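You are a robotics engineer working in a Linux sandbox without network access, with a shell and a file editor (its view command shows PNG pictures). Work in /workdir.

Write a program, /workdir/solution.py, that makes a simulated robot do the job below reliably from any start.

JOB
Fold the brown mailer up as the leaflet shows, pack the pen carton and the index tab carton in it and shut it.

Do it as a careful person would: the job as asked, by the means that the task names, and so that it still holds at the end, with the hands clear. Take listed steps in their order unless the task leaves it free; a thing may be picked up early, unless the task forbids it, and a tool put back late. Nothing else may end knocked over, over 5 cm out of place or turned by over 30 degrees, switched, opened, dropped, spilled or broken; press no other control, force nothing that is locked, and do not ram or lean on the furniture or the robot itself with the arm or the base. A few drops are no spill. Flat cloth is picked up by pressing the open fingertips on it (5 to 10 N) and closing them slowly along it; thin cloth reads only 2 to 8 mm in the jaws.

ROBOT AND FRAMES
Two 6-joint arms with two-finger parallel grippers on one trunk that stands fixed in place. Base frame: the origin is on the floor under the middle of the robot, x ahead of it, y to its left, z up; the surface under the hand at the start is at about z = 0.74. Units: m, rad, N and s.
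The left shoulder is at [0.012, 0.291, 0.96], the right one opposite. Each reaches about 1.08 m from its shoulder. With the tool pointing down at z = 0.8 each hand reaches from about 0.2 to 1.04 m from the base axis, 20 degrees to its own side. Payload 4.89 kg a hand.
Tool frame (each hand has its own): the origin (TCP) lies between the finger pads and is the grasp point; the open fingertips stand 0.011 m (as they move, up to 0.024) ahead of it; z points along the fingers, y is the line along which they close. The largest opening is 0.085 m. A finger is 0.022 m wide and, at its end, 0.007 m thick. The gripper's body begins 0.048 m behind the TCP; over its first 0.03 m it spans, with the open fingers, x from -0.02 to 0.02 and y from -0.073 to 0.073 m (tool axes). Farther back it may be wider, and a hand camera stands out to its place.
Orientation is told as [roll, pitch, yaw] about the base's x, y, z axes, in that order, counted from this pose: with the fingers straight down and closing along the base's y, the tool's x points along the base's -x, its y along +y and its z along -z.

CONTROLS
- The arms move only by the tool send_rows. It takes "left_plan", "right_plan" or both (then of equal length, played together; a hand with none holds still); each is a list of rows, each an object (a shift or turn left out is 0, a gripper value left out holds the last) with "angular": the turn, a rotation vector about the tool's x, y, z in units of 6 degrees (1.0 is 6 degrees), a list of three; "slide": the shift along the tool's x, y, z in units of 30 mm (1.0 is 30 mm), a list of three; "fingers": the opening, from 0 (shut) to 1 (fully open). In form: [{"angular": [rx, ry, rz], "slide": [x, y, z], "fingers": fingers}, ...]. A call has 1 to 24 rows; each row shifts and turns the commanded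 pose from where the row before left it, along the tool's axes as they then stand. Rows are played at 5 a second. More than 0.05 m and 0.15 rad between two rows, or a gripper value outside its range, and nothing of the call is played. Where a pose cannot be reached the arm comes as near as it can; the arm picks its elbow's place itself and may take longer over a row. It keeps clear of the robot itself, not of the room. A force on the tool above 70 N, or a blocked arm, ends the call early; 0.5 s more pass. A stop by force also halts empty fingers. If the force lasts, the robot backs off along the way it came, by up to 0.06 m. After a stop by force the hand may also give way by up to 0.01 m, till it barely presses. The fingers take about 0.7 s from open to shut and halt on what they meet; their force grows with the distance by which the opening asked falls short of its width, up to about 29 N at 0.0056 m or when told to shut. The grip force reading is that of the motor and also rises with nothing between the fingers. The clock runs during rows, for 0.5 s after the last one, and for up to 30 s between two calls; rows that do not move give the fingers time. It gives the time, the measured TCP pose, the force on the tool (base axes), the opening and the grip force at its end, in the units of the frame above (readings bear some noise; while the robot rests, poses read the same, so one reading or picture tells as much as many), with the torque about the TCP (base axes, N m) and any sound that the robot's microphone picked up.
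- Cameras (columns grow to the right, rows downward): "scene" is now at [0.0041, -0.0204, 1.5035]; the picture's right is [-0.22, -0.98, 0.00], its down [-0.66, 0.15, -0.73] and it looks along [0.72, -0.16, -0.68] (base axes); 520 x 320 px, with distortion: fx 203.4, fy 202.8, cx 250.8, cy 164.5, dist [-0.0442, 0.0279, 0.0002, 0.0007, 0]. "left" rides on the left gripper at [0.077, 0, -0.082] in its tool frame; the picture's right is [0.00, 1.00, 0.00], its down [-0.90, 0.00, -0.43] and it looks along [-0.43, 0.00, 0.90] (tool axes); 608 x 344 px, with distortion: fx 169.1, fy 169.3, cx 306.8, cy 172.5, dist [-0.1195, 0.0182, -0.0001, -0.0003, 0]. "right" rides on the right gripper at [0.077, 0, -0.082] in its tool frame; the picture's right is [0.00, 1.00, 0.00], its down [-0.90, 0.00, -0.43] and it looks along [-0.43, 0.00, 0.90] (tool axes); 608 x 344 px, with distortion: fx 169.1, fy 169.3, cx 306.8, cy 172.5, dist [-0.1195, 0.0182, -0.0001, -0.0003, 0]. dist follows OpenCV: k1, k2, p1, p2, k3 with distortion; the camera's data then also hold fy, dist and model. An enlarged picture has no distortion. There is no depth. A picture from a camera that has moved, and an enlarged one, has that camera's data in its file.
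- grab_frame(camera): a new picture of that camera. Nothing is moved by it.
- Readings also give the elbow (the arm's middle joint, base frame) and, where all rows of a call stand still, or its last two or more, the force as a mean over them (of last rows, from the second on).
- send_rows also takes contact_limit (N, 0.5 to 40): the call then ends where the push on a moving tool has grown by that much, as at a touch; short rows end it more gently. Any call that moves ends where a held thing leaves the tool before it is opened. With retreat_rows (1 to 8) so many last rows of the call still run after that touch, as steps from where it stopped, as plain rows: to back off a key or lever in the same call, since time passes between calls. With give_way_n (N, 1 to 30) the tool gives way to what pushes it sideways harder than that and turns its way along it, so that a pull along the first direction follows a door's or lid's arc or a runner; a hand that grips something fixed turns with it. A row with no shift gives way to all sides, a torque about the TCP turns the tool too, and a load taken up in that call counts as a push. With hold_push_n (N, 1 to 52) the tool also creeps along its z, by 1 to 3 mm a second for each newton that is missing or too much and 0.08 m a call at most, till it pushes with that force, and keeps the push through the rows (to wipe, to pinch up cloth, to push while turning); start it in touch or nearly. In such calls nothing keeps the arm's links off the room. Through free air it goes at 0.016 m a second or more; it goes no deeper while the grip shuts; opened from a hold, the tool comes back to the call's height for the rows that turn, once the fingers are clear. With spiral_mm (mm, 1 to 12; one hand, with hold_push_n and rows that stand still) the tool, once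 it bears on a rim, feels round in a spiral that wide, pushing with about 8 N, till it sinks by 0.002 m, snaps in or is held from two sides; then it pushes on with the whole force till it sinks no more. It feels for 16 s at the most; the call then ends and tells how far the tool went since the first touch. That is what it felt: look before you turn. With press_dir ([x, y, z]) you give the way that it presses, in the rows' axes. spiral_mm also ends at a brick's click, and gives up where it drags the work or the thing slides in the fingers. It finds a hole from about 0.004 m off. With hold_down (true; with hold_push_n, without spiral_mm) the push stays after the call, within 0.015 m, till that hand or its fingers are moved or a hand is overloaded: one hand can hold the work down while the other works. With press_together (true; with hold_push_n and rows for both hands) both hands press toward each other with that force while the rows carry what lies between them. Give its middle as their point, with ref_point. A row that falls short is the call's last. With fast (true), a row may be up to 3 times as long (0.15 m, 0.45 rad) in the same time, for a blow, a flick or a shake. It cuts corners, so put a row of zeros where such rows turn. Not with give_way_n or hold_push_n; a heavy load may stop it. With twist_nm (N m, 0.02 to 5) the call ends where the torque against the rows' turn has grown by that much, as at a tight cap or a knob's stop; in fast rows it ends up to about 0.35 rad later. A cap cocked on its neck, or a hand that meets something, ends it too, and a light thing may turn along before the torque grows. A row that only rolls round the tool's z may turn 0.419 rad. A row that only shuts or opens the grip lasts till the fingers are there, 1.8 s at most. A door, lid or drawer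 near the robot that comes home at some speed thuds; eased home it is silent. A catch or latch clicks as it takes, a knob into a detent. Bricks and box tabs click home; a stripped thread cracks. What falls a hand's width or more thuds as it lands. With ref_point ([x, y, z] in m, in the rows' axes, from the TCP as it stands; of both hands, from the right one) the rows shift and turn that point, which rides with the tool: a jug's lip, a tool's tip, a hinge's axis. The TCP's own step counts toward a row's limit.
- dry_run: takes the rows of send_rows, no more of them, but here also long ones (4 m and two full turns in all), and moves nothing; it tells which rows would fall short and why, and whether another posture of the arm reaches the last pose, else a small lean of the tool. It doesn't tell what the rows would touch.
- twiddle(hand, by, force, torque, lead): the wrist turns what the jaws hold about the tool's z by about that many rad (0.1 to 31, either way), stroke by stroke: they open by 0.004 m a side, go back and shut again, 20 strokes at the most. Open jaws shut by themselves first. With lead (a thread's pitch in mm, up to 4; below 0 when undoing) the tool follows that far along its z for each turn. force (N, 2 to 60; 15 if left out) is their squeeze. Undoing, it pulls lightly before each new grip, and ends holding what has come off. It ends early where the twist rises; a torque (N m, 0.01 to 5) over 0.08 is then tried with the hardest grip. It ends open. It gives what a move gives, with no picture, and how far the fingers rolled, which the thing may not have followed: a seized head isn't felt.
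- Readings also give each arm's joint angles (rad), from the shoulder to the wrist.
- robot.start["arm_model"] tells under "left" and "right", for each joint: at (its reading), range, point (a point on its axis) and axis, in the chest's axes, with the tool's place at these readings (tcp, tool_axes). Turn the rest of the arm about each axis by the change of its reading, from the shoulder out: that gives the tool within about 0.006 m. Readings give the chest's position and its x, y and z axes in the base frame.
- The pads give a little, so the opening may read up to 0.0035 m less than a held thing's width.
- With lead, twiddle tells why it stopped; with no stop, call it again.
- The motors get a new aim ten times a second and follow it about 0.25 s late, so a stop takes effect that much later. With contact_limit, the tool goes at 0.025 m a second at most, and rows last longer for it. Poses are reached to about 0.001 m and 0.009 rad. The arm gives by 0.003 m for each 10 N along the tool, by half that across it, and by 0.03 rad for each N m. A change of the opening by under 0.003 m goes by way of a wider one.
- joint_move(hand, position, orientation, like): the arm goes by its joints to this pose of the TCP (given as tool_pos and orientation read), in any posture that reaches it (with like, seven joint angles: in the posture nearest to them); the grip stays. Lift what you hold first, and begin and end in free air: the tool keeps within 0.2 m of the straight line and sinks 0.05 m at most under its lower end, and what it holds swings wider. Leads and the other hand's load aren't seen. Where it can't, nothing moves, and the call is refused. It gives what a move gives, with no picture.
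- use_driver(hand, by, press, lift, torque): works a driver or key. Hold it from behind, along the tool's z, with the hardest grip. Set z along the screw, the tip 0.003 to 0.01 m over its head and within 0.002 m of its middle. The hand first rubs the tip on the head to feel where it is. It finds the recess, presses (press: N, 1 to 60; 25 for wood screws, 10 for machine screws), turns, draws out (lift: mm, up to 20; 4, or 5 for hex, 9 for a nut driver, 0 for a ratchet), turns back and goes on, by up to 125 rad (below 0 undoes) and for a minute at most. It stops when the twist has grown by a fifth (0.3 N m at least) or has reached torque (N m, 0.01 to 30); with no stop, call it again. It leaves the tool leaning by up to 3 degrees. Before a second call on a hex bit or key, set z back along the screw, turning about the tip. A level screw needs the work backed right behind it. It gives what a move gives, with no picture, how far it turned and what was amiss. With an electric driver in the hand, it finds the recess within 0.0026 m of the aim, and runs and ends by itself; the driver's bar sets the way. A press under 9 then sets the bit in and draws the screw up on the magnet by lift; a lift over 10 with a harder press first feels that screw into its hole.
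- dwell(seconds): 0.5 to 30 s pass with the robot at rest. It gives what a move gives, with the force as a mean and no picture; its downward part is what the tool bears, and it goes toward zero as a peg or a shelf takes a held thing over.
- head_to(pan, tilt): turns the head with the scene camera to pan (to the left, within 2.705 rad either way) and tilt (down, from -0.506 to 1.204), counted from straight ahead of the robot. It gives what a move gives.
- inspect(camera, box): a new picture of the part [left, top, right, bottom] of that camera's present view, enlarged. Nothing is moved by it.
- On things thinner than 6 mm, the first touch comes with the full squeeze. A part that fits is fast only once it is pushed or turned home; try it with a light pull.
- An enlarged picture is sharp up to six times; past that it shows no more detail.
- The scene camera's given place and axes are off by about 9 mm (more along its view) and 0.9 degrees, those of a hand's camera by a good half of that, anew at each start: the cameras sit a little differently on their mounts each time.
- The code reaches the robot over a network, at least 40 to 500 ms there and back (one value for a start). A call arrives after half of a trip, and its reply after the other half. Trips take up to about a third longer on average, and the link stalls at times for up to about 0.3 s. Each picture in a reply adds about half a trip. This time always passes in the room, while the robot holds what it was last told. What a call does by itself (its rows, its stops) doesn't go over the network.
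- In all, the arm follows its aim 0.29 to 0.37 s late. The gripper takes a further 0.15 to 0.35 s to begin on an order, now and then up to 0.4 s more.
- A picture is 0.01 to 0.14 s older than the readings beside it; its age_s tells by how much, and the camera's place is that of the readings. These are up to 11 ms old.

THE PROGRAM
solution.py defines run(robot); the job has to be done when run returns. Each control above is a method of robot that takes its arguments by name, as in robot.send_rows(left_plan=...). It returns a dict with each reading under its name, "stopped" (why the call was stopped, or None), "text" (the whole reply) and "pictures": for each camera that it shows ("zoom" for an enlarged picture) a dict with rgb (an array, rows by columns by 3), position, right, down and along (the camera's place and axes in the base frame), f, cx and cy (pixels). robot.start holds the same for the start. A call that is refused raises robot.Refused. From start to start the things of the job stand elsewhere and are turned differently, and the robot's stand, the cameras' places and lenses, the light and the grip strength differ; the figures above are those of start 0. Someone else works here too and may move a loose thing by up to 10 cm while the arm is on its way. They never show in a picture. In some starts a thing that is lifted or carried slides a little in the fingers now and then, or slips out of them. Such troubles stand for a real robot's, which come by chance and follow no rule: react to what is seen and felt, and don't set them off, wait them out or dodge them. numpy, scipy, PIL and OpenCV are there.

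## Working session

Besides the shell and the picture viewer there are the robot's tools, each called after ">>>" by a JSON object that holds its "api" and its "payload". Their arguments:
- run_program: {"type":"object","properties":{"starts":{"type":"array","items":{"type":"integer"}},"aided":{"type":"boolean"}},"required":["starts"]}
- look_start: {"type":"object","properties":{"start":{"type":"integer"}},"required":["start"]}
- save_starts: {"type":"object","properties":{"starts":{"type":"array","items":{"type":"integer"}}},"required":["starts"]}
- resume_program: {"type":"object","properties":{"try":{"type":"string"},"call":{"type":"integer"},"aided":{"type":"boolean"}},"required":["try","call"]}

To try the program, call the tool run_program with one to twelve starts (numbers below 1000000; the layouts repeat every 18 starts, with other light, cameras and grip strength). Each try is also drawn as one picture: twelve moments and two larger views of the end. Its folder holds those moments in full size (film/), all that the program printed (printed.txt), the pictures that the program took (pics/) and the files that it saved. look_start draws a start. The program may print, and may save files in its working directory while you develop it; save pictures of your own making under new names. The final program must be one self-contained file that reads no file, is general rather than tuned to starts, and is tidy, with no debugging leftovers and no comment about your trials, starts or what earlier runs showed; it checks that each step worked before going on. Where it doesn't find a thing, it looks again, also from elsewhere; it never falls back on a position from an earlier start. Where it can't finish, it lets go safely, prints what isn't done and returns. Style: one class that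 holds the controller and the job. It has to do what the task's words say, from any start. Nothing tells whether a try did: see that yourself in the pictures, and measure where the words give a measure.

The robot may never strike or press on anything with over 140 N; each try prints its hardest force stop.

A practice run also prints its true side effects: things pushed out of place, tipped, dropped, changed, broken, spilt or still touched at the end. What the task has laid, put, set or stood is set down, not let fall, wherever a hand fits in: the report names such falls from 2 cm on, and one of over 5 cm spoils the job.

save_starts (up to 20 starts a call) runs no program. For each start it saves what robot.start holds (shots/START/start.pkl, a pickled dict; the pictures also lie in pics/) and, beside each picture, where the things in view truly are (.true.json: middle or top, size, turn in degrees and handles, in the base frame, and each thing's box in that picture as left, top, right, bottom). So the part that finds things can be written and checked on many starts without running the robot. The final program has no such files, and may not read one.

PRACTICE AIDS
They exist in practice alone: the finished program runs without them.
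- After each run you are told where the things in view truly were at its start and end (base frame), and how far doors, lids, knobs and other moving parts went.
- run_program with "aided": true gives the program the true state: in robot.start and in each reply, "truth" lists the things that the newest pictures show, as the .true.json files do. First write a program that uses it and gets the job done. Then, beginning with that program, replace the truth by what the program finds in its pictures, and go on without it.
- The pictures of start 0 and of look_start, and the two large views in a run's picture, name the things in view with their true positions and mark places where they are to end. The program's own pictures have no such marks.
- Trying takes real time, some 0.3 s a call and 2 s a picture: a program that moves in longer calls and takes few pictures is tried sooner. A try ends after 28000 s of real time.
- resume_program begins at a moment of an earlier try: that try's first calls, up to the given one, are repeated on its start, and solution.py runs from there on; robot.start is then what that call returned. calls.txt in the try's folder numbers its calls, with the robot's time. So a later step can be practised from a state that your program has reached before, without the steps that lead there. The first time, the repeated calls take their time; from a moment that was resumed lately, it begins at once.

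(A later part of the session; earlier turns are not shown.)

View /tmp/ends.png

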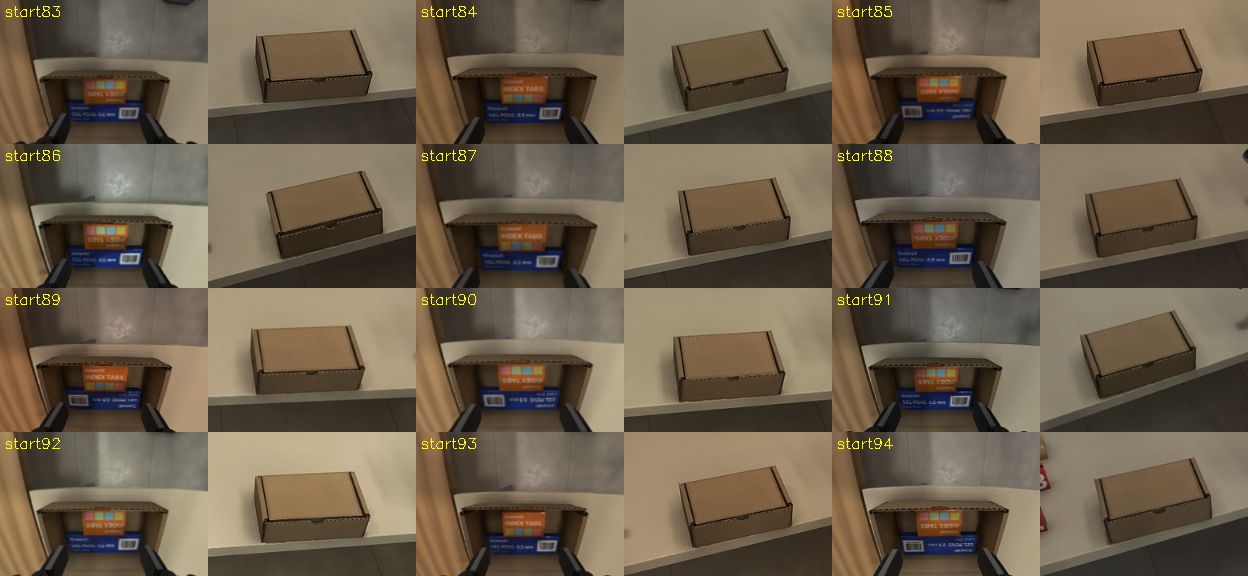

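View /tmp/ends70.png

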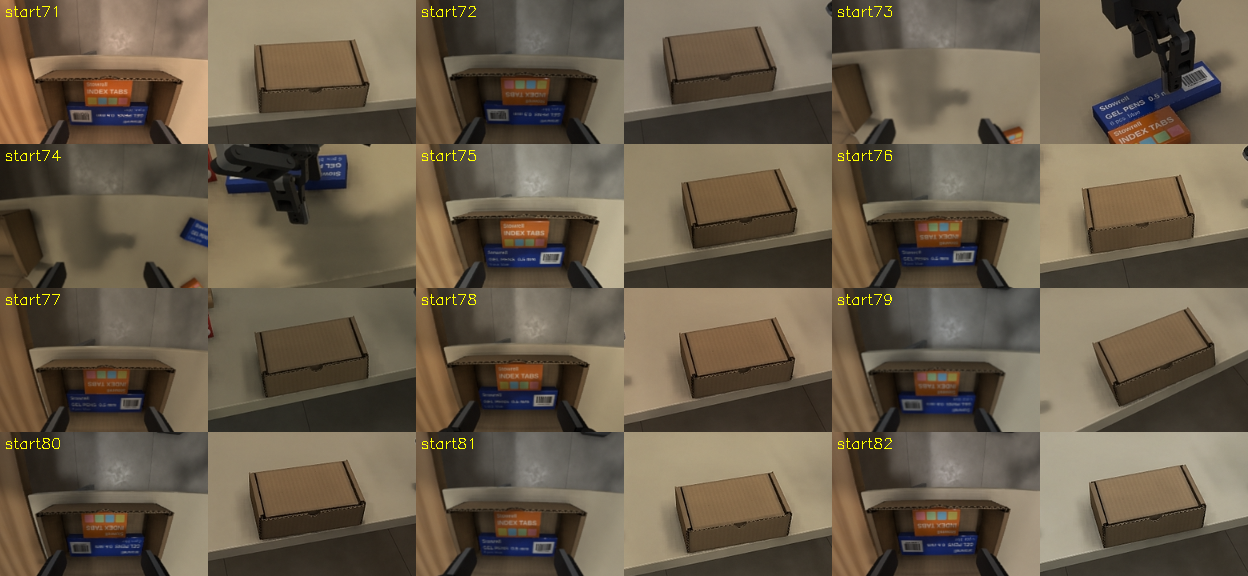

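View /workdir/runs/076_start91/film.png

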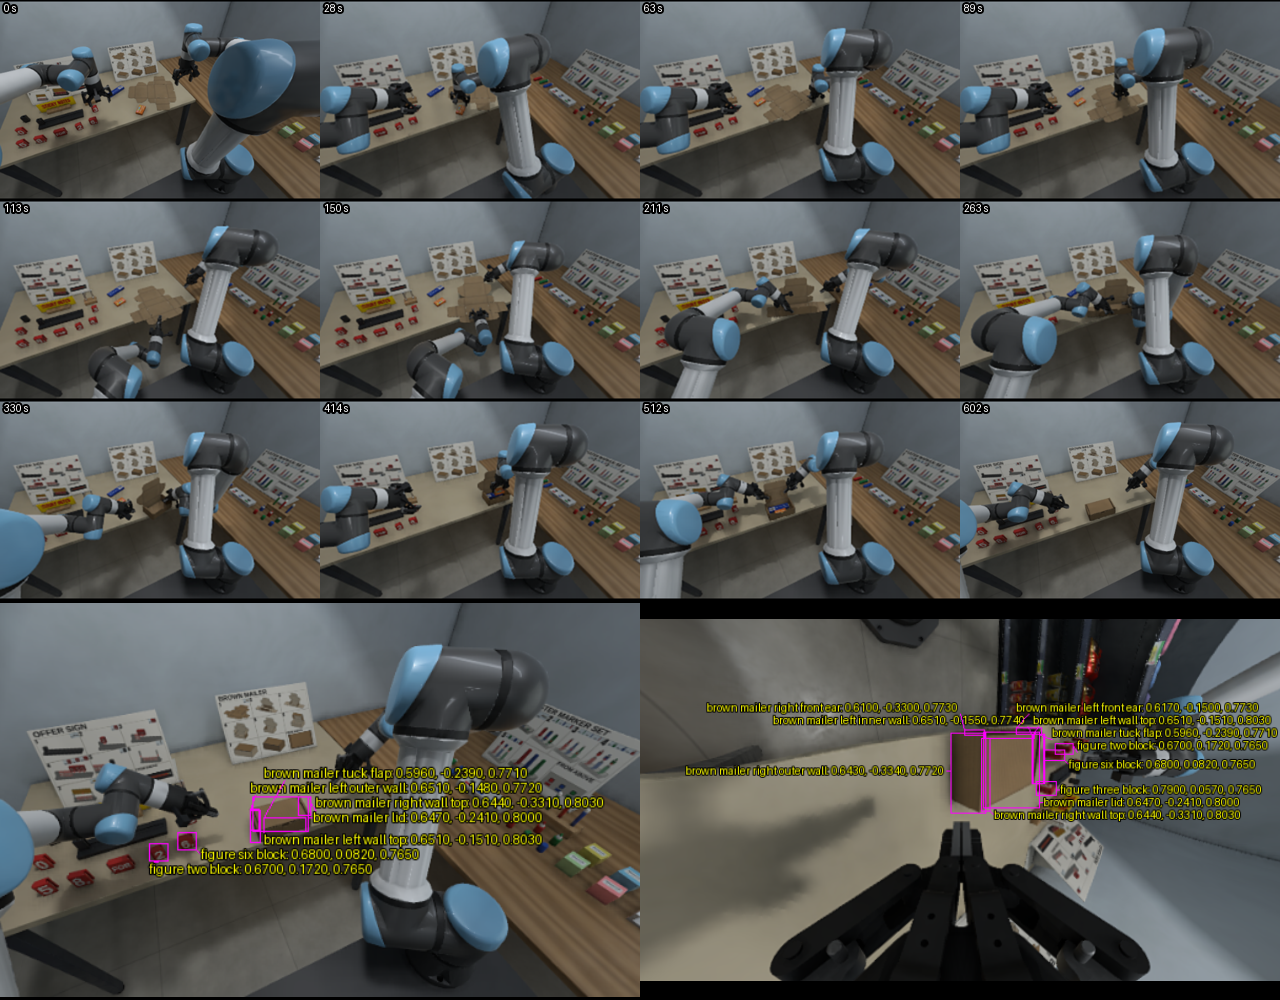

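>>> {"api": "run_program", "payload": {"starts": [95,96,97,98,99,100,101,103,104,108,109,110]}}

```text
start 95: the program ran to its end; ended at 656 s after 377 calls; force stops 0; side effects: none; picture: runs/077_start95/film.png
truly, at the start (base frame, m): brown mailer middle [0.814, -0.382, 0.741], turned -82.0 degrees; pen carton middle [0.851, -0.066, 0.749], turned 43.0 degrees; brown mailer inside top [0.818, -0.382, 0.743], turned -82.0 degrees; index tab carton middle [1.039, -0.155, 0.749], turned -86.0 degrees; figure six block middle [0.78, 0.082, 0.765], turned -93.0 degrees; figure two block middle [0.77, 0.172, 0.765], turned -84.0 degrees; brown mailer front wall middle [0.73, -0.394, 0.741], turned to 0.0 degrees (shut 90.0, open 0.0); brown mailer left front ear middle [0.715, -0.281, 0.741], turned to -0.0 degrees (shut 90.0, open 0.0); brown mailer right front ear middle [0.747, -0.506, 0.741], turned to -0.0 degrees (shut 90.0, open 0.0); word block middle [0.77, 0.282, 0.765], turned -92.0 degrees
truly, at the end (base frame, m): brown mailer middle [0.745, -0.134, 0.741], turned -91.0 degrees; figure six block middle [0.78, 0.082, 0.765], turned -93.0 degrees; brown mailer right wall top middle [0.744, -0.224, 0.803], turned to 81.5 degrees (shut 90.0, open 0.0); figure two block middle [0.77, 0.172, 0.765], turned -84.0 degrees; brown mailer left wall top middle [0.747, -0.044, 0.803], turned to 79.5 degrees (shut 90.0, open 0.0); brown mailer right outer wall middle [0.744, -0.228, 0.772], turned to 89.6 degrees (shut 90.0, open 0.0); brown mailer right inner wall middle [0.744, -0.221, 0.774], turned to 97.7 degrees (shut 90.0, open 0.0); brown mailer left outer wall middle [0.747, -0.041, 0.772], turned to 89.6 degrees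 (shut 90.0, open 0.0); brown mailer right front ear middle [0.71, -0.224, 0.773], turned to 89.4 degrees (shut 90.0, open 0.0); brown mailer left inner wall middle [0.747, -0.048, 0.774], turned to 99.7 degrees (shut 90.0, open 0.0); brown mailer left front ear middle [0.713, -0.043, 0.773], turned to 89.4 degrees (shut 90.0, open 0.0); brown mailer left lid wing middle [0.747, -0.052, 0.778], turned to 90.4 degrees (shut 90.0, open 0.0); figure three block middle [0.89, 0.057, 0.765], turned -85.0 degrees; brown mailer lid middle [0.745, -0.134, 0.8], turned to 91.2 degrees (shut 90.0, open 0.0); word block middle [0.77, 0.282, 0.765], turned -92.0 degrees; brown mailer back wall middle [0.798, -0.135, 0.772], turned to 91.2 degrees (shut 90.0, open 0.0)
truly, parts that move: brown mailer front wall turns from 90 (shut) to 0 (open) degrees: 0 at the start, -0.4 to 103.5 on the way, 83.1 at the end; brown mailer left front ear turns from 90 (shut) to 0 (open) degrees: -0 at the start, -0 to 149.8 on the way, 89.4 at the end; brown mailer right front ear turns from 90 (shut) to 0 (open) degrees: -0 at the start, -0.1 to 150.2 on the way, 89.4 at the end; brown mailer back wall turns from 90 (shut) to 0 (open) degrees: -0 at the start, -0 to 149.4 on the way, 91.2 at the end; brown mailer left outer wall turns from 90 (shut) to 0 (open) degrees: -0 at the start, -0 to 90.4 on the way, 89.6 at the end; brown mailer left back ear turns from 90 (shut) to 0 (open) degrees: 0 at the start, -38.3 to 163.8 on the way, 89.5 at the end; brown mailer left wall top turns from 90 (shut) to 0 (open) degrees: 0 at the start, 0 to 93.1 on the way, 79.5 at the end; brown mailer left inner wall turns from 90 (shut) to 0 (open) degrees: 0 at the start, 0 to 109.7 on the way, 99.7 at the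 end

start 96: the program ran to its end; ended at 672 s after 349 calls; force stops 0; side effects: none; picture: runs/077_start96/film.png
truly, at the start (base frame, m): brown mailer middle [0.731, -0.361, 0.741], turned -108.0 degrees; pen carton middle [0.706, 0.004, 0.749], turned 69.0 degrees; brown mailer inside top [0.735, -0.362, 0.743], turned -108.0 degrees; index tab carton middle [0.96, -0.091, 0.749], turned 155.0 degrees; figure six block middle [0.68, 0.182, 0.765], turned -93.0 degrees; brown mailer front wall middle [0.651, -0.334, 0.741], turned to 0.0 degrees (shut 90.0, open 0.0); brown mailer right front ear middle [0.617, -0.443, 0.741], turned to -0.0 degrees (shut 90.0, open 0.0); figure two block middle [0.67, 0.272, 0.765], turned -84.0 degrees; figure three block middle [0.79, 0.157, 0.765], turned -85.0 degrees; brown mailer left front ear middle [0.687, -0.227, 0.741], turned to -0.0 degrees (shut 90.0, open 0.0); brown mailer right outer wall middle [0.692, -0.478, 0.741], turned to -0.0 degrees (shut 90.0, open 0.0); brown mailer right wall top middle [0.682, -0.511, 0.741], turned to 0.0 degrees (shut 90.0, open 0.0); brown mailer right inner wall middle [0.672, -0.542, 0.741], turned to 0.0 degrees (shut 90.0, open 0.0); brown mailer left outer wall middle [0.769, -0.243, 0.741], turned to -0.0 degrees (shut 90.0, open 0.0); grooved post middle [0.9, 0.149, 0.798], turned -180.0 degrees; word block middle [0.67, 0.382, 0.765], turned -92.0 degrees
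truly, at the end (base frame, m): brown mailer middle [0.646, -0.239, 0.741], turned -91.0 degrees; brown mailer left wall top middle [0.647, -0.149, 0.803], turned to 77.9 degrees (shut 90.0, open 0.0); brown mailer right wall top middle [0.644, -0.33, 0.803], turned to 80.0 degrees (shut 90.0, open 0.0); brown mailer left outer wall middle [0.647, -0.146, 0.772], turned to 89.7 degrees (shut 90.0, open 0.0); brown mailer right outer wall middle [0.644, -0.333, 0.772], turned to 89.6 degrees (shut 90.0, open 0.0); brown mailer left inner wall middle [0.647, -0.153, 0.774], turned to 101.3 degrees (shut 90.0, open 0.0); brown mailer right inner wall middle [0.644, -0.326, 0.774], turned to 99.3 degrees (shut 90.0, open 0.0); brown mailer left front ear middle [0.614, -0.149, 0.773], turned to 89.5 degrees (shut 90.0, open 0.0); brown mailer left lid wing middle [0.648, -0.158, 0.778], turned to 92.1 degrees (shut 90.0, open 0.0); brown mailer right front ear middle [0.611, -0.329, 0.773], turned to 89.4 degrees (shut 90.0, open 0.0); brown mailer lid middle [0.646, -0.239, 0.8], turned to 91.2 degrees (shut 90.0, open 0.0); figure six block middle [0.68, 0.182, 0.765], turned -93.0 degrees; brown mailer back wall middle [0.699, -0.24, 0.772], turned to 91.3 degrees (shut 90.0, open 0.0); brown mailer tuck flap middle [0.594, -0.239, 0.771], turned to 88.2 degrees (shut 90.0, open 0.0); brown mailer front wall middle [0.589, -0.238, 0.772], turned to 83.9 degrees (shut 90.0, open 0.0); figure three block middle [0.79, 0.157, 0.765], turned -85.0 degrees
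truly, parts that move: brown mailer front wall turns from 90 (shut) to 0 (open) degrees: 0 at the start, -0.9 to 103.3 on the way, 83.9 at the end; brown mailer right front ear turns from 90 (shut) to 0 (open) degrees: -0 at the start, -0 to 155.7 on the way, 89.4 at the end; brown mailer left front ear turns from 90 (shut) to 0 (open) degrees: -0 at the start, -0 to 153.5 on the way, 89.5 at the end; brown mailer right outer wall turns from 90 (shut) to 0 (open) degrees: -0 at the start, -0 to 90.3 on the way, 89.6 at the end; brown mailer right wall top turns from 90 (shut) to 0 (open) degrees: 0 at the start, 0 to 87.1 on the way, 80 at the end; brown mailer right inner wall turns from 90 (shut) to 0 (open) degrees: 0 at the start, 0 to 100.1 on the way, 99.3 at the end; brown mailer left outer wall turns from 90 (shut) to 0 (open) degrees: -0 at the start, -0.1 to 90.4 on the way, 89.7 at the end; brown mailer back wall turns from 90 (shut) to 0 (open) degrees: -0 at the start, -0 to 146.8 on the way, 91.3 at the end

start 97: the program ran to its end; ended at 654 s after 380 calls; force stops 0; side effects: none; picture: runs/077_start97/film.png
truly, at the start (base frame, m): brown mailer middle [0.734, -0.425, 0.741], turned -121.0 degrees; pen carton middle [0.722, -0.1, 0.749], turned 128.0 degrees; brown mailer inside top [0.738, -0.427, 0.743], turned -121.0 degrees; index tab carton middle [0.894, -0.056, 0.749], turned 4.0 degrees; figure six block middle [0.68, 0.182, 0.765], turned -93.0 degrees; figure three block middle [0.79, 0.157, 0.765], turned -85.0 degrees; figure two block middle [0.67, 0.272, 0.765], turned -84.0 degrees; brown mailer right front ear middle [0.605, -0.48, 0.741], turned to -0.0 degrees (shut 90.0, open 0.0); brown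 mailer front wall middle [0.662, -0.382, 0.741], turned to 0.0 degrees (shut 90.0, open 0.0); grooved post middle [0.9, 0.149, 0.798], turned -180.0 degrees; brown mailer right outer wall middle [0.671, -0.532, 0.741], turned to -0.0 degrees (shut 90.0, open 0.0); brown mailer right wall top middle [0.653, -0.561, 0.741], turned to 0.0 degrees (shut 90.0, open 0.0); brown mailer left front ear middle [0.722, -0.285, 0.741], turned to -0.0 degrees (shut 90.0, open 0.0); grooved post middle [0.9, 0.201, 0.798], turned -180.0 degrees; brown mailer right inner wall middle [0.636, -0.589, 0.741], turned to 0.0 degrees (shut 90.0, open 0.0); word block middle [0.67, 0.382, 0.765], turned -92.0 degrees
truly, at the end (base frame, m): brown mailer left wall top middle [0.645, -0.154, 0.803], turned to 79.6 degrees (shut 90.0, open 0.0); brown mailer right wall top middle [0.641, -0.334, 0.803], turned to 82.6 degrees (shut 90.0, open 0.0); brown mailer left outer wall middle [0.645, -0.15, 0.772], turned to 89.6 degrees (shut 90.0, open 0.0); brown mailer right outer wall middle [0.641, -0.337, 0.772], turned to 89.6 degrees (shut 90.0, open 0.0); brown mailer left inner wall middle [0.645, -0.158, 0.774], turned to 99.7 degrees (shut 90.0, open 0.0); brown mailer left front ear middle [0.613, -0.153, 0.772], turned to 89.5 degrees (shut 90.0, open 0.0); brown mailer left lid wing middle [0.646, -0.163, 0.778], turned to 91.5 degrees (shut 90.0, open 0.0); brown mailer right inner wall middle [0.641, -0.33, 0.773], turned to 96.7 degrees (shut 90.0, open 0.0); brown mailer lid middle [0.643, -0.244, 0.8], turned to 91.2 degrees (shut 90.0, open 0.0); figure six block middle [0.68, 0.182, 0.765], turned -93.0 degrees; brown mailer tuck flap middle [0.592, -0.243, 0.771], turned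 to 88.3 degrees (shut 90.0, open 0.0); brown mailer front wall middle [0.587, -0.243, 0.772], turned to 86.1 degrees (shut 90.0, open 0.0); brown mailer back wall middle [0.697, -0.245, 0.772], turned to 91.3 degrees (shut 90.0, open 0.0); figure three block middle [0.79, 0.157, 0.765], turned -85.0 degrees; grooved post middle [0.9, 0.149, 0.798], turned -180.0 degrees; figure two block middle [0.67, 0.272, 0.765], turned -84.0 degrees
truly, parts that move: brown mailer right front ear turns from 90 (shut) to 0 (open) degrees: -0 at the start, -0 to 153.7 on the way, 89.5 at the end; brown mailer front wall turns from 90 (shut) to 0 (open) degrees: 0 at the start, -1.4 to 103.8 on the way, 86.1 at the end; brown mailer right outer wall turns from 90 (shut) to 0 (open) degrees: -0 at the start, -0 to 90.2 on the way, 89.6 at the end; brown mailer right wall top turns from 90 (shut) to 0 (open) degrees: 0 at the start, 0 to 85.9 on the way, 82.6 at the end; brown mailer left front ear turns from 90 (shut) to 0 (open) degrees: -0 at the start, -0 to 154.4 on the way, 89.5 at the end; brown mailer right inner wall turns from 90 (shut) to 0 (open) degrees: 0 at the start, 0 to 112.3 on the way, 96.7 at the end; brown mailer left outer wall turns from 90 (shut) to 0 (open) degrees: -0 at the start, -0 to 90.5 on the way, 89.6 at the end; brown mailer left wall top turns from 90 (shut) to 0 (open) degrees: 0 at the start, -0.1 to 91.2 on the way, 79.6 at the end

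start 98: the program ran to its end; ended at 622 s after 378 calls; force stops 0; side effects: none; picture: runs/077_start98/film.png
truly, at the start (base frame, m): brown mailer middle [0.789, -0.335, 0.741], turned -180.0 degrees; pen carton middle [0.721, -0.124, 0.749], turned -80.0 degrees; brown mailer inside top [0.789, -0.339, 0.743], turned -180.0 degrees; index tab carton middle [0.902, -0.12, 0.749], turned -4.0 degrees; figure six block middle [0.68, 0.132, 0.765], turned -93.0 degrees; figure two block middle [0.67, 0.222, 0.765], turned -84.0 degrees; figure three block middle [0.79, 0.107, 0.765], turned -85.0 degrees; brown mailer right lid wing middle [0.685, -0.503, 0.741], turned to 0.0 degrees (shut 90.0, open 0.0); brown mailer right back ear middle [0.675, -0.418, 0.741], turned to 0.0 degrees (shut 90.0, open 0.0); grooved post middle [0.9, 0.099, 0.798], turned -180.0 degrees; grooved post middle [0.9, 0.151, 0.798], turned -180.0 degrees; word block middle [0.67, 0.332, 0.765], turned -92.0 degrees; brown mailer right inner wall middle [0.598, -0.335, 0.741], turned to -0.0 degrees (shut 90.0, open 0.0); brown mailer tuck flap middle [0.789, -0.582, 0.741], turned to -0.0 degrees (shut 90.0, open 0.0); brown mailer right wall top middle [0.631, -0.335, 0.741], turned to -0.0 degrees (shut 90.0, open 0.0); brown mailer lid middle [0.789, -0.502, 0.741], turned to -0.0 degrees (shut 90.0, open 0.0)
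truly, at the end (base frame, m): brown mailer middle [0.647, -0.243, 0.741], turned -91.0 degrees; brown mailer left wall top middle [0.649, -0.152, 0.803], turned to 78.7 degrees (shut 90.0, open 0.0); brown mailer right wall top middle [0.646, -0.333, 0.803], turned to 80.1 degrees (shut 90.0, open 0.0); brown mailer left outer wall middle [0.649, -0.149, 0.772], turned to 89.6 degrees (shut 90.0, open 0.0); brown mailer right outer wall middle [0.646, -0.336, 0.772], turned to 89.6 degrees (shut 90.0, open 0.0); brown mailer left inner wall middle [0.649, -0.156, 0.774], turned to 100.5 degrees (shut 90.0, open 0.0); brown mailer left front ear middle [0.615, -0.152, 0.773], turned to 89.4 degrees (shut 90.0, open 0.0); brown mailer left lid wing middle [0.652, -0.162, 0.778], turned to 93.3 degrees (shut 90.0, open 0.0); brown mailer right inner wall middle [0.646, -0.329, 0.774], turned to 99.1 degrees (shut 90.0, open 0.0); brown mailer right front ear middle [0.612, -0.332, 0.773], turned to 89.5 degrees (shut 90.0, open 0.0); figure six block middle [0.68, 0.132, 0.765], turned -93.0 degrees; figure three block middle [0.79, 0.107, 0.765], turned -85.0 degrees; brown mailer lid middle [0.65, -0.243, 0.8], turned to 93.8 degrees (shut 90.0, open 0.0); brown mailer tuck flap middle [0.597, -0.242, 0.771], turned to 85.3 degrees (shut 90.0, open 0.0); brown mailer back wall middle [0.702, -0.244, 0.772], turned to 88.7 degrees (shut 90.0, open 0.0); brown mailer front wall middle [0.589, -0.242, 0.771], turned to 82.8 degrees (shut 90.0, open 0.0)
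truly, parts that move: brown mailer right lid wing turns from 90 (shut) to 0 (open) degrees: 0 at the start, -0.7 to 172 on the way, 89 at the end; brown mailer right back ear turns from 90 (shut) to 0 (open) degrees: 0 at the start, -27.9 to 157 on the way, 89.5 at the end; brown mailer right inner wall turns from 90 (shut) to 0 (open) degrees: -0 at the start, -0 to 109.9 on the way, 99.1 at the end; brown mailer tuck flap turns from 90 (shut) to 0 (open) degrees: -0 at the start, -0 to 107.2 on the way, 85.3 at the end; brown mailer right wall top turns from 90 (shut) to 0 (open) degrees: -0 at the start, -0 to 90.9 on the way, 80.1 at the end; brown mailer lid turns from 90 (shut) to 0 (open) degrees: -0 at the start, -2 to 93.9 on the way, 93.8 at the end; brown mailer back wall turns from 90 (shut) to 0 (open) degrees: -0 at the start, -0 to 147 on the way, 88.7 at the end; brown mailer left outer wall turns from 90 (shut) to 0 (open) degrees: -0 at the start, -0 to 90.4 on the way, 89.6 at the end

start 99: the program ran to its end; ended at 686 s after 383 calls; force stops 0; side effects: none; picture: runs/077_start99/film.png
truly, at the start (base frame, m): brown mailer middle [0.771, -0.453, 0.741], turned -67.0 degrees; pen carton middle [0.667, -0.097, 0.749], turned 83.0 degrees; brown mailer inside top [0.775, -0.452, 0.743], turned -67.0 degrees; index tab carton middle [0.771, -0.098, 0.749], turned 117.0 degrees; figure eight block middle [0.665, 0.392, 0.765], turned -95.0 degrees; brown mailer front wall middle [0.694, -0.486, 0.741], turned to 0.0 degrees (shut 90.0, open 0.0); brown mailer left front ear middle [0.65, -0.382, 0.741], turned to -0.0 degrees (shut 90.0, open 0.0); word block middle [0.67, 0.282, 0.765], turned -92.0 degrees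; brown mailer right front ear middle [0.74, -0.591, 0.741], turned to -0.0 degrees (shut 90.0, open 0.0); brown mailer left outer wall middle [0.722, -0.339, 0.741], turned to -0.0 degrees (shut 90.0, open 0.0); brown mailer left wall top middle [0.709, -0.308, 0.741], turned to 0.0 degrees (shut 90.0, open 0.0); brown mailer left inner wall middle [0.696, -0.278, 0.741], turned to 0.0 degrees (shut 90.0, open 0.0); brown mailer right outer wall middle [0.82, -0.567, 0.741], turned to -0.0 degrees (shut 90.0, open 0.0); figure two block middle [0.67, 0.172, 0.765], turned -84.0 degrees
truly, at the end (base frame, m): brown mailer middle [0.646, -0.241, 0.741], turned -91.0 degrees; brown mailer left wall top middle [0.648, -0.15, 0.803], turned to 78.1 degrees (shut 90.0, open 0.0); brown mailer right wall top middle [0.645, -0.331, 0.803], turned to 78.2 degrees (shut 90.0, open 0.0); figure six block middle [0.68, 0.082, 0.765], turned -93.0 degrees; brown mailer left outer wall middle [0.648, -0.147, 0.772], turned to 89.7 degrees (shut 90.0, open 0.0); brown mailer right outer wall middle [0.645, -0.334, 0.772], turned to 89.7 degrees (shut 90.0, open 0.0); brown mailer left inner wall middle [0.648, -0.154, 0.774], turned to 101.1 degrees (shut 90.0, open 0.0); brown mailer right inner wall middle [0.645, -0.327, 0.774], turned to 101.0 degrees (shut 90.0, open 0.0); brown mailer left lid wing middle [0.649, -0.159, 0.778], turned to 90.0 degrees (shut 90.0, open 0.0); brown mailer left front ear middle [0.614, -0.15, 0.773], turned to 89.4 degrees (shut 90.0, open 0.0); brown mailer right front ear middle [0.611, -0.33, 0.773], turned to 89.4 degrees (shut 90.0, open 0.0); figure three block middle [0.79, 0.057, 0.765], turned -85.0 degrees; figure two block middle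 [0.67, 0.172, 0.765], turned -84.0 degrees; brown mailer lid middle [0.646, -0.241, 0.8], turned to 91.2 degrees (shut 90.0, open 0.0); brown mailer back wall middle [0.699, -0.241, 0.772], turned to 91.2 degrees (shut 90.0, open 0.0); brown mailer tuck flap middle [0.595, -0.24, 0.771], turned to 88.1 degrees (shut 90.0, open 0.0)
truly, parts that move: brown mailer front wall turns from 90 (shut) to 0 (open) degrees: 0 at the start, -0.3 to 102.6 on the way, 82.9 at the end; brown mailer left front ear turns from 90 (shut) to 0 (open) degrees: -0 at the start, -0 to 155.5 on the way, 89.4 at the end; brown mailer right front ear turns from 90 (shut) to 0 (open) degrees: -0 at the start, -0 to 151 on the way, 89.4 at the end; brown mailer left outer wall turns from 90 (shut) to 0 (open) degrees: -0 at the start, -0 to 90.4 on the way, 89.7 at the end; brown mailer left wall top turns from 90 (shut) to 0 (open) degrees: 0 at the start, 0 to 88.5 on the way, 78.1 at the end; brown mailer left inner wall turns from 90 (shut) to 0 (open) degrees: 0 at the start, 0 to 110.3 on the way, 101.1 at the end; brown mailer right outer wall turns from 90 (shut) to 0 (open) degrees: -0 at the start, -0 to 90.3 on the way, 89.7 at the end; brown mailer left back ear turns from 90 (shut) to 0 (open) degrees: 0 at the start, -27.9 to 164.9 on the way, 89.5 at the end

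start 100: the program ran to its end; ended at 590 s after 364 calls; force stops 0; side effects: none; picture: runs/077_start100/film.png
truly, at the start (base frame, m): brown mailer middle [0.781, -0.334, 0.741], turned -85.0 degrees; pen carton middle [0.694, -0.056, 0.749], turned -141.0 degrees; brown mailer inside top [0.785, -0.333, 0.743], turned -85.0 degrees; index tab carton middle [0.869, -0.022, 0.749], turned -90.0 degrees; figure six block middle [0.68, 0.132, 0.765], turned -93.0 degrees; brown mailer right front ear middle [0.707, -0.454, 0.741], turned to -0.0 degrees (shut 90.0, open 0.0); figure two block middle [0.67, 0.222, 0.765], turned -84.0 degrees; brown mailer front wall middle [0.697, -0.34, 0.741], turned to 0.0 degrees (shut 90.0, open 0.0); figure three block middle [0.79, 0.107, 0.765], turned -85.0 degrees; brown mailer left front ear middle [0.689, -0.227, 0.741], turned to -0.0 degrees (shut 90.0, open 0.0); brown mailer right outer wall middle [0.79, -0.457, 0.741], turned to -0.0 degrees (shut 90.0, open 0.0); brown mailer right wall top middle [0.793, -0.491, 0.741], turned to 0.0 degrees (shut 90.0, open 0.0); brown mailer right inner wall middle [0.796, -0.524, 0.741], turned to 0.0 degrees (shut 90.0, open 0.0); word block middle [0.67, 0.332, 0.765], turned -92.0 degrees; grooved post middle [0.9, 0.099, 0.798], turned -180.0 degrees; brown mailer left inner wall middle [0.765, -0.143, 0.741], turned to 0.0 degrees (shut 90.0, open 0.0)
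truly, at the end (base frame, m): brown mailer middle [0.647, -0.244, 0.741], turned -92.0 degrees; brown mailer right wall top middle [0.644, -0.334, 0.803], turned to 81.4 degrees (shut 90.0, open 0.0); brown mailer left wall top middle [0.649, -0.154, 0.803], turned to 80.5 degrees (shut 90.0, open 0.0); brown mailer right outer wall middle [0.644, -0.337, 0.772], turned to 89.6 degrees (shut 90.0, open 0.0); brown mailer left outer wall middle [0.649, -0.15, 0.772], turned to 89.6 degrees (shut 90.0, open 0.0); brown mailer right inner wall middle [0.644, -0.33, 0.774], turned to 97.8 degrees (shut 90.0, open 0.0); brown mailer right front ear middle [0.611, -0.333, 0.773], turned to 89.4 degrees (shut 90.0, open 0.0); brown mailer left inner wall middle [0.649, -0.157, 0.774], turned to 98.7 degrees (shut 90.0, open 0.0); brown mailer left front ear middle [0.615, -0.153, 0.773], turned to 89.4 degrees (shut 90.0, open 0.0); brown mailer left lid wing middle [0.65, -0.162, 0.778], turned to 90.5 degrees (shut 90.0, open 0.0); figure six block middle [0.68, 0.132, 0.765], turned -93.0 degrees; figure three block middle [0.79, 0.107, 0.765], turned -85.0 degrees; brown mailer lid middle [0.647, -0.244, 0.8], turned to 91.2 degrees (shut 90.0, open 0.0); brown mailer back wall middle [0.7, -0.245, 0.772], turned to 91.2 degrees (shut 90.0, open 0.0); brown mailer tuck flap middle [0.595, -0.242, 0.771], turned to 88.2 degrees (shut 90.0, open 0.0); brown mailer front wall middle [0.589, -0.242, 0.772], turned to 83.4 degrees (shut 90.0, open 0.0)
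truly, parts that move: brown mailer right front ear turns from 90 (shut) to 0 (open) degrees: -0 at the start, -0 to 154.4 on the way, 89.4 at the end; brown mailer front wall turns from 90 (shut) to 0 (open) degrees: 0 at the start, -0.5 to 102.6 on the way, 83.4 at the end; brown mailer left front ear turns from 90 (shut) to 0 (open) degrees: -0 at the start, -0 to 152.6 on the way, 89.4 at the end; brown mailer right outer wall turns from 90 (shut) to 0 (open) degrees: -0 at the start, -0 to 90.3 on the way, 89.6 at the end; brown mailer right wall top turns from 90 (shut) to 0 (open) degrees: 0 at the start, 0 to 96.4 on the way, 81.4 at the end; brown mailer right inner wall turns from 90 (shut) to 0 (open) degrees: 0 at the start, 0 to 110.2 on the way, 97.8 at the end; brown mailer left inner wall turns from 90 (shut) to 0 (open) degrees: 0 at the start, 0 to 108.6 on the way, 98.7 at the end; brown mailer back wall turns from 90 (shut) to 0 (open) degrees: -0 at the start, -0.5 to 147 on the way, 91.2 at the end

start 101: the program ran to its end; ended at 620 s after 357 calls; force stops 0; side effects: none; picture: runs/077_start101/film.png
truly, at the start (base frame, m): brown mailer middle [0.783, -0.419, 0.741], turned -51.0 degrees; pen carton middle [0.778, -0.088, 0.749], turned 3.0 degrees; brown mailer inside top [0.786, -0.416, 0.743], turned -51.0 degrees; index tab carton middle [0.933, -0.111, 0.749], turned 23.0 degrees; figure six block middle [0.68, 0.082, 0.765], turned -93.0 degrees; figure three block middle [0.79, 0.057, 0.765], turned -85.0 degrees; figure two block middle [0.67, 0.172, 0.765], turned -84.0 degrees; grooved post middle [0.9, 0.049, 0.798], turned -180.0 degrees; grooved post middle [0.9, 0.101, 0.798], turned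 -180.0 degrees; brown mailer front wall middle [0.718, -0.472, 0.741], turned to 0.0 degrees (shut 90.0, open 0.0); brown mailer left front ear middle [0.647, -0.382, 0.741], turned to -0.0 degrees (shut 90.0, open 0.0); post holder middle [0.9, 0.075, 0.755], turned -90.0 degrees; word block middle [0.67, 0.282, 0.765], turned -92.0 degrees; brown mailer right front ear middle [0.79, -0.559, 0.741], turned to -0.0 degrees (shut 90.0, open 0.0); brown mailer left inner wall middle [0.663, -0.27, 0.741], turned to 0.0 degrees (shut 90.0, open 0.0); brown mailer left outer wall middle [0.705, -0.322, 0.741], turned to -0.0 degrees (shut 90.0, open 0.0)
truly, at the end (base frame, m): brown mailer middle [0.641, -0.244, 0.741], turned -94.0 degrees; brown mailer right wall top middle [0.635, -0.334, 0.803], turned to 81.0 degrees (shut 90.0, open 0.0); brown mailer left wall top middle [0.648, -0.154, 0.803], turned to 82.2 degrees (shut 90.0, open 0.0); figure six block middle [0.68, 0.082, 0.765], turned -93.0 degrees; brown mailer right outer wall middle [0.635, -0.337, 0.772], turned to 89.6 degrees (shut 90.0, open 0.0); brown mailer left outer wall middle [0.648, -0.151, 0.772], turned to 89.6 degrees (shut 90.0, open 0.0); brown mailer right inner wall middle [0.635, -0.33, 0.774], turned to 98.3 degrees (shut 90.0, open 0.0); brown mailer left front ear middle [0.614, -0.152, 0.773], turned to 89.4 degrees (shut 90.0, open 0.0); brown mailer left inner wall middle [0.647, -0.158, 0.773], turned to 97.1 degrees (shut 90.0, open 0.0); brown mailer left lid wing middle [0.65, -0.163, 0.778], turned to 90.7 degrees (shut 90.0, open 0.0); brown mailer right front ear middle [0.601, -0.331, 0.773], turned to 89.4 degrees (shut 90.0, open 0.0); figure three block middle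 [0.79, 0.057, 0.765], turned -85.0 degrees; brown mailer lid middle [0.644, -0.244, 0.8], turned to 93.2 degrees (shut 90.0, open 0.0); figure two block middle [0.67, 0.172, 0.765], turned -84.0 degrees; brown mailer back wall middle [0.696, -0.248, 0.772], turned to 89.3 degrees (shut 90.0, open 0.0); brown mailer tuck flap middle [0.591, -0.24, 0.771], turned to 85.9 degrees (shut 90.0, open 0.0)
truly, parts that move: brown mailer front wall turns from 90 (shut) to 0 (open) degrees: 0 at the start, -0.4 to 102.7 on the way, 83.2 at the end; brown mailer left front ear turns from 90 (shut) to 0 (open) degrees: -0 at the start, -0 to 150.7 on the way, 89.4 at the end; brown mailer right front ear turns from 90 (shut) to 0 (open) degrees: -0 at the start, -0 to 152.2 on the way, 89.4 at the end; brown mailer left inner wall turns from 90 (shut) to 0 (open) degrees: 0 at the start, 0 to 101.7 on the way, 97.1 at the end; brown mailer left outer wall turns from 90 (shut) to 0 (open) degrees: -0 at the start, -0 to 90.4 on the way, 89.6 at the end; brown mailer back wall turns from 90 (shut) to 0 (open) degrees: -0 at the start, -0.1 to 148.5 on the way, 89.3 at the end; brown mailer left back ear turns from 90 (shut) to 0 (open) degrees: 0 at the start, -34.8 to 166.6 on the way, 90 at the end; brown mailer lid turns from 90 (shut) to 0 (open) degrees: -0 at the start, -1.6 to 93.3 on the way, 93.2 at the end

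start 103: the program ran to its end; ended at 624 s after 366 calls; force stops 0; side effects: none; picture: runs/077_start103/film.png
truly, at the start (base frame, m): brown mailer middle [0.749, -0.268, 0.741], turned -38.0 degrees; pen carton middle [0.692, 0.023, 0.749], turned -109.0 degrees; brown mailer inside top [0.751, -0.265, 0.743], turned -38.0 degrees; index tab carton middle [0.867, 0.056, 0.749], turned -45.0 degrees; figure six block middle [0.68, 0.182, 0.765], turned -93.0 degrees; brown mailer left front ear middle [0.608, -0.265, 0.741], turned to -0.0 degrees (shut 90.0, open 0.0); figure two block middle [0.67, 0.272, 0.765], turned -84.0 degrees; brown mailer front wall middle [0.697, -0.335, 0.741], turned to 0.0 degrees (shut 90.0, open 0.0); brown mailer left outer wall middle [0.65, -0.193, 0.741], turned to -0.0 degrees (shut 90.0, open 0.0); brown mailer left wall top middle [0.624, -0.172, 0.741], turned to 0.0 degrees (shut 90.0, open 0.0); brown mailer left inner wall middle [0.597, -0.152, 0.741], turned to 0.0 degrees (shut 90.0, open 0.0); figure three block middle [0.79, 0.157, 0.765], turned -85.0 degrees; word block middle [0.67, 0.382, 0.765], turned -92.0 degrees; brown mailer right front ear middle [0.788, -0.404, 0.741], turned to -0.0 degrees (shut 90.0, open 0.0); brown mailer left back ear middle [0.709, -0.133, 0.741], turned to 0.0 degrees (shut 90.0, open 0.0); brown mailer back wall middle [0.8, -0.201, 0.741], turned to -0.0 degrees (shut 90.0, open 0.0)
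truly, at the end (base frame, m): brown mailer left wall top middle [0.643, -0.152, 0.803], turned to 81.0 degrees (shut 90.0, open 0.0); brown mailer right wall top middle [0.641, -0.332, 0.803], turned to 81.0 degrees (shut 90.0, open 0.0); brown mailer right outer wall middle [0.641, -0.335, 0.772], turned to 89.6 degrees (shut 90.0, open 0.0); brown mailer left outer wall middle [0.643, -0.148, 0.772], turned to 89.6 degrees (shut 90.0, open 0.0); brown mailer right inner wall middle [0.641, -0.328, 0.774], turned to 98.2 degrees (shut 90.0, open 0.0); brown mailer left inner wall middle [0.643, -0.155, 0.774], turned to 98.2 degrees (shut 90.0, open 0.0); brown mailer left front ear middle [0.61, -0.151, 0.773], turned to 89.4 degrees (shut 90.0, open 0.0); brown mailer left lid wing middle [0.644, -0.161, 0.778], turned to 92.3 degrees (shut 90.0, open 0.0); brown mailer lid middle [0.643, -0.242, 0.8], turned to 91.2 degrees (shut 90.0, open 0.0); figure six block middle [0.68, 0.182, 0.765], turned -93.0 degrees; brown mailer back wall middle [0.696, -0.242, 0.772], turned to 91.2 degrees (shut 90.0, open 0.0); brown mailer tuck flap middle [0.591, -0.241, 0.771], turned to 88.2 degrees (shut 90.0, open 0.0); brown mailer front wall middle [0.585, -0.241, 0.772], turned to 84.6 degrees (shut 90.0, open 0.0); figure three block middle [0.79, 0.157, 0.765], turned -85.0 degrees; grooved post middle [0.9, 0.149, 0.798], turned -180.0 degrees; figure two block middle [0.67, 0.272, 0.765], turned -84.0 degrees
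truly, parts that move: brown mailer left front ear turns from 90 (shut) to 0 (open) degrees: -0 at the start, -0 to 155.3 on the way, 89.4 at the end; brown mailer front wall turns from 90 (shut) to 0 (open) degrees: 0 at the start, -0.7 to 102.9 on the way, 84.6 at the end; brown mailer left outer wall turns from 90 (shut) to 0 (open) degrees: -0 at the start, -0 to 90.4 on the way, 89.6 at the end; brown mailer left wall top turns from 90 (shut) to 0 (open) degrees: 0 at the start, 0 to 95.5 on the way, 81 at the end; brown mailer left inner wall turns from 90 (shut) to 0 (open) degrees: 0 at the start, 0 to 108 on the way, 98.2 at the end; brown mailer right front ear turns from 90 (shut) to 0 (open) degrees: -0 at the start, -0 to 153.7 on the way, 89.4 at the end; brown mailer left back ear turns from 90 (shut) to 0 (open) degrees: 0 at the start, -26.6 to 164.3 on the way, 89.7 at the end; brown mailer back wall turns from 90 (shut) to 0 (open) degrees: -0 at the start, -0 to 145.9 on the way, 91.2 at the end

start 104: the program ran to its end; ended at 671 s after 370 calls; force stops 0; side effects: none; picture: runs/077_start104/film.png
truly, at the start (base frame, m): brown mailer middle [0.805, -0.462, 0.741], turned -63.0 degrees; pen carton middle [0.882, -0.02, 0.749], turned 100.0 degrees; brown mailer inside top [0.809, -0.46, 0.743], turned -63.0 degrees; index tab carton middle [0.963, -0.097, 0.749], turned -87.0 degrees; brown mailer front wall middle [0.731, -0.5, 0.741], turned to 0.0 degrees (shut 90.0, open 0.0); brown mailer left front ear middle [0.679, -0.399, 0.741], turned to -0.0 degrees (shut 90.0, open 0.0); brown mailer right front ear middle [0.784, -0.601, 0.741], turned to -0.0 degrees (shut 90.0, open 0.0); figure eight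 block middle [0.765, 0.442, 0.765], turned -95.0 degrees; brown mailer left outer wall middle [0.748, -0.352, 0.741], turned to -0.0 degrees (shut 90.0, open 0.0); brown mailer left wall top middle [0.733, -0.321, 0.741], turned to 0.0 degrees (shut 90.0, open 0.0); brown mailer left inner wall middle [0.718, -0.292, 0.741], turned to 0.0 degrees (shut 90.0, open 0.0)
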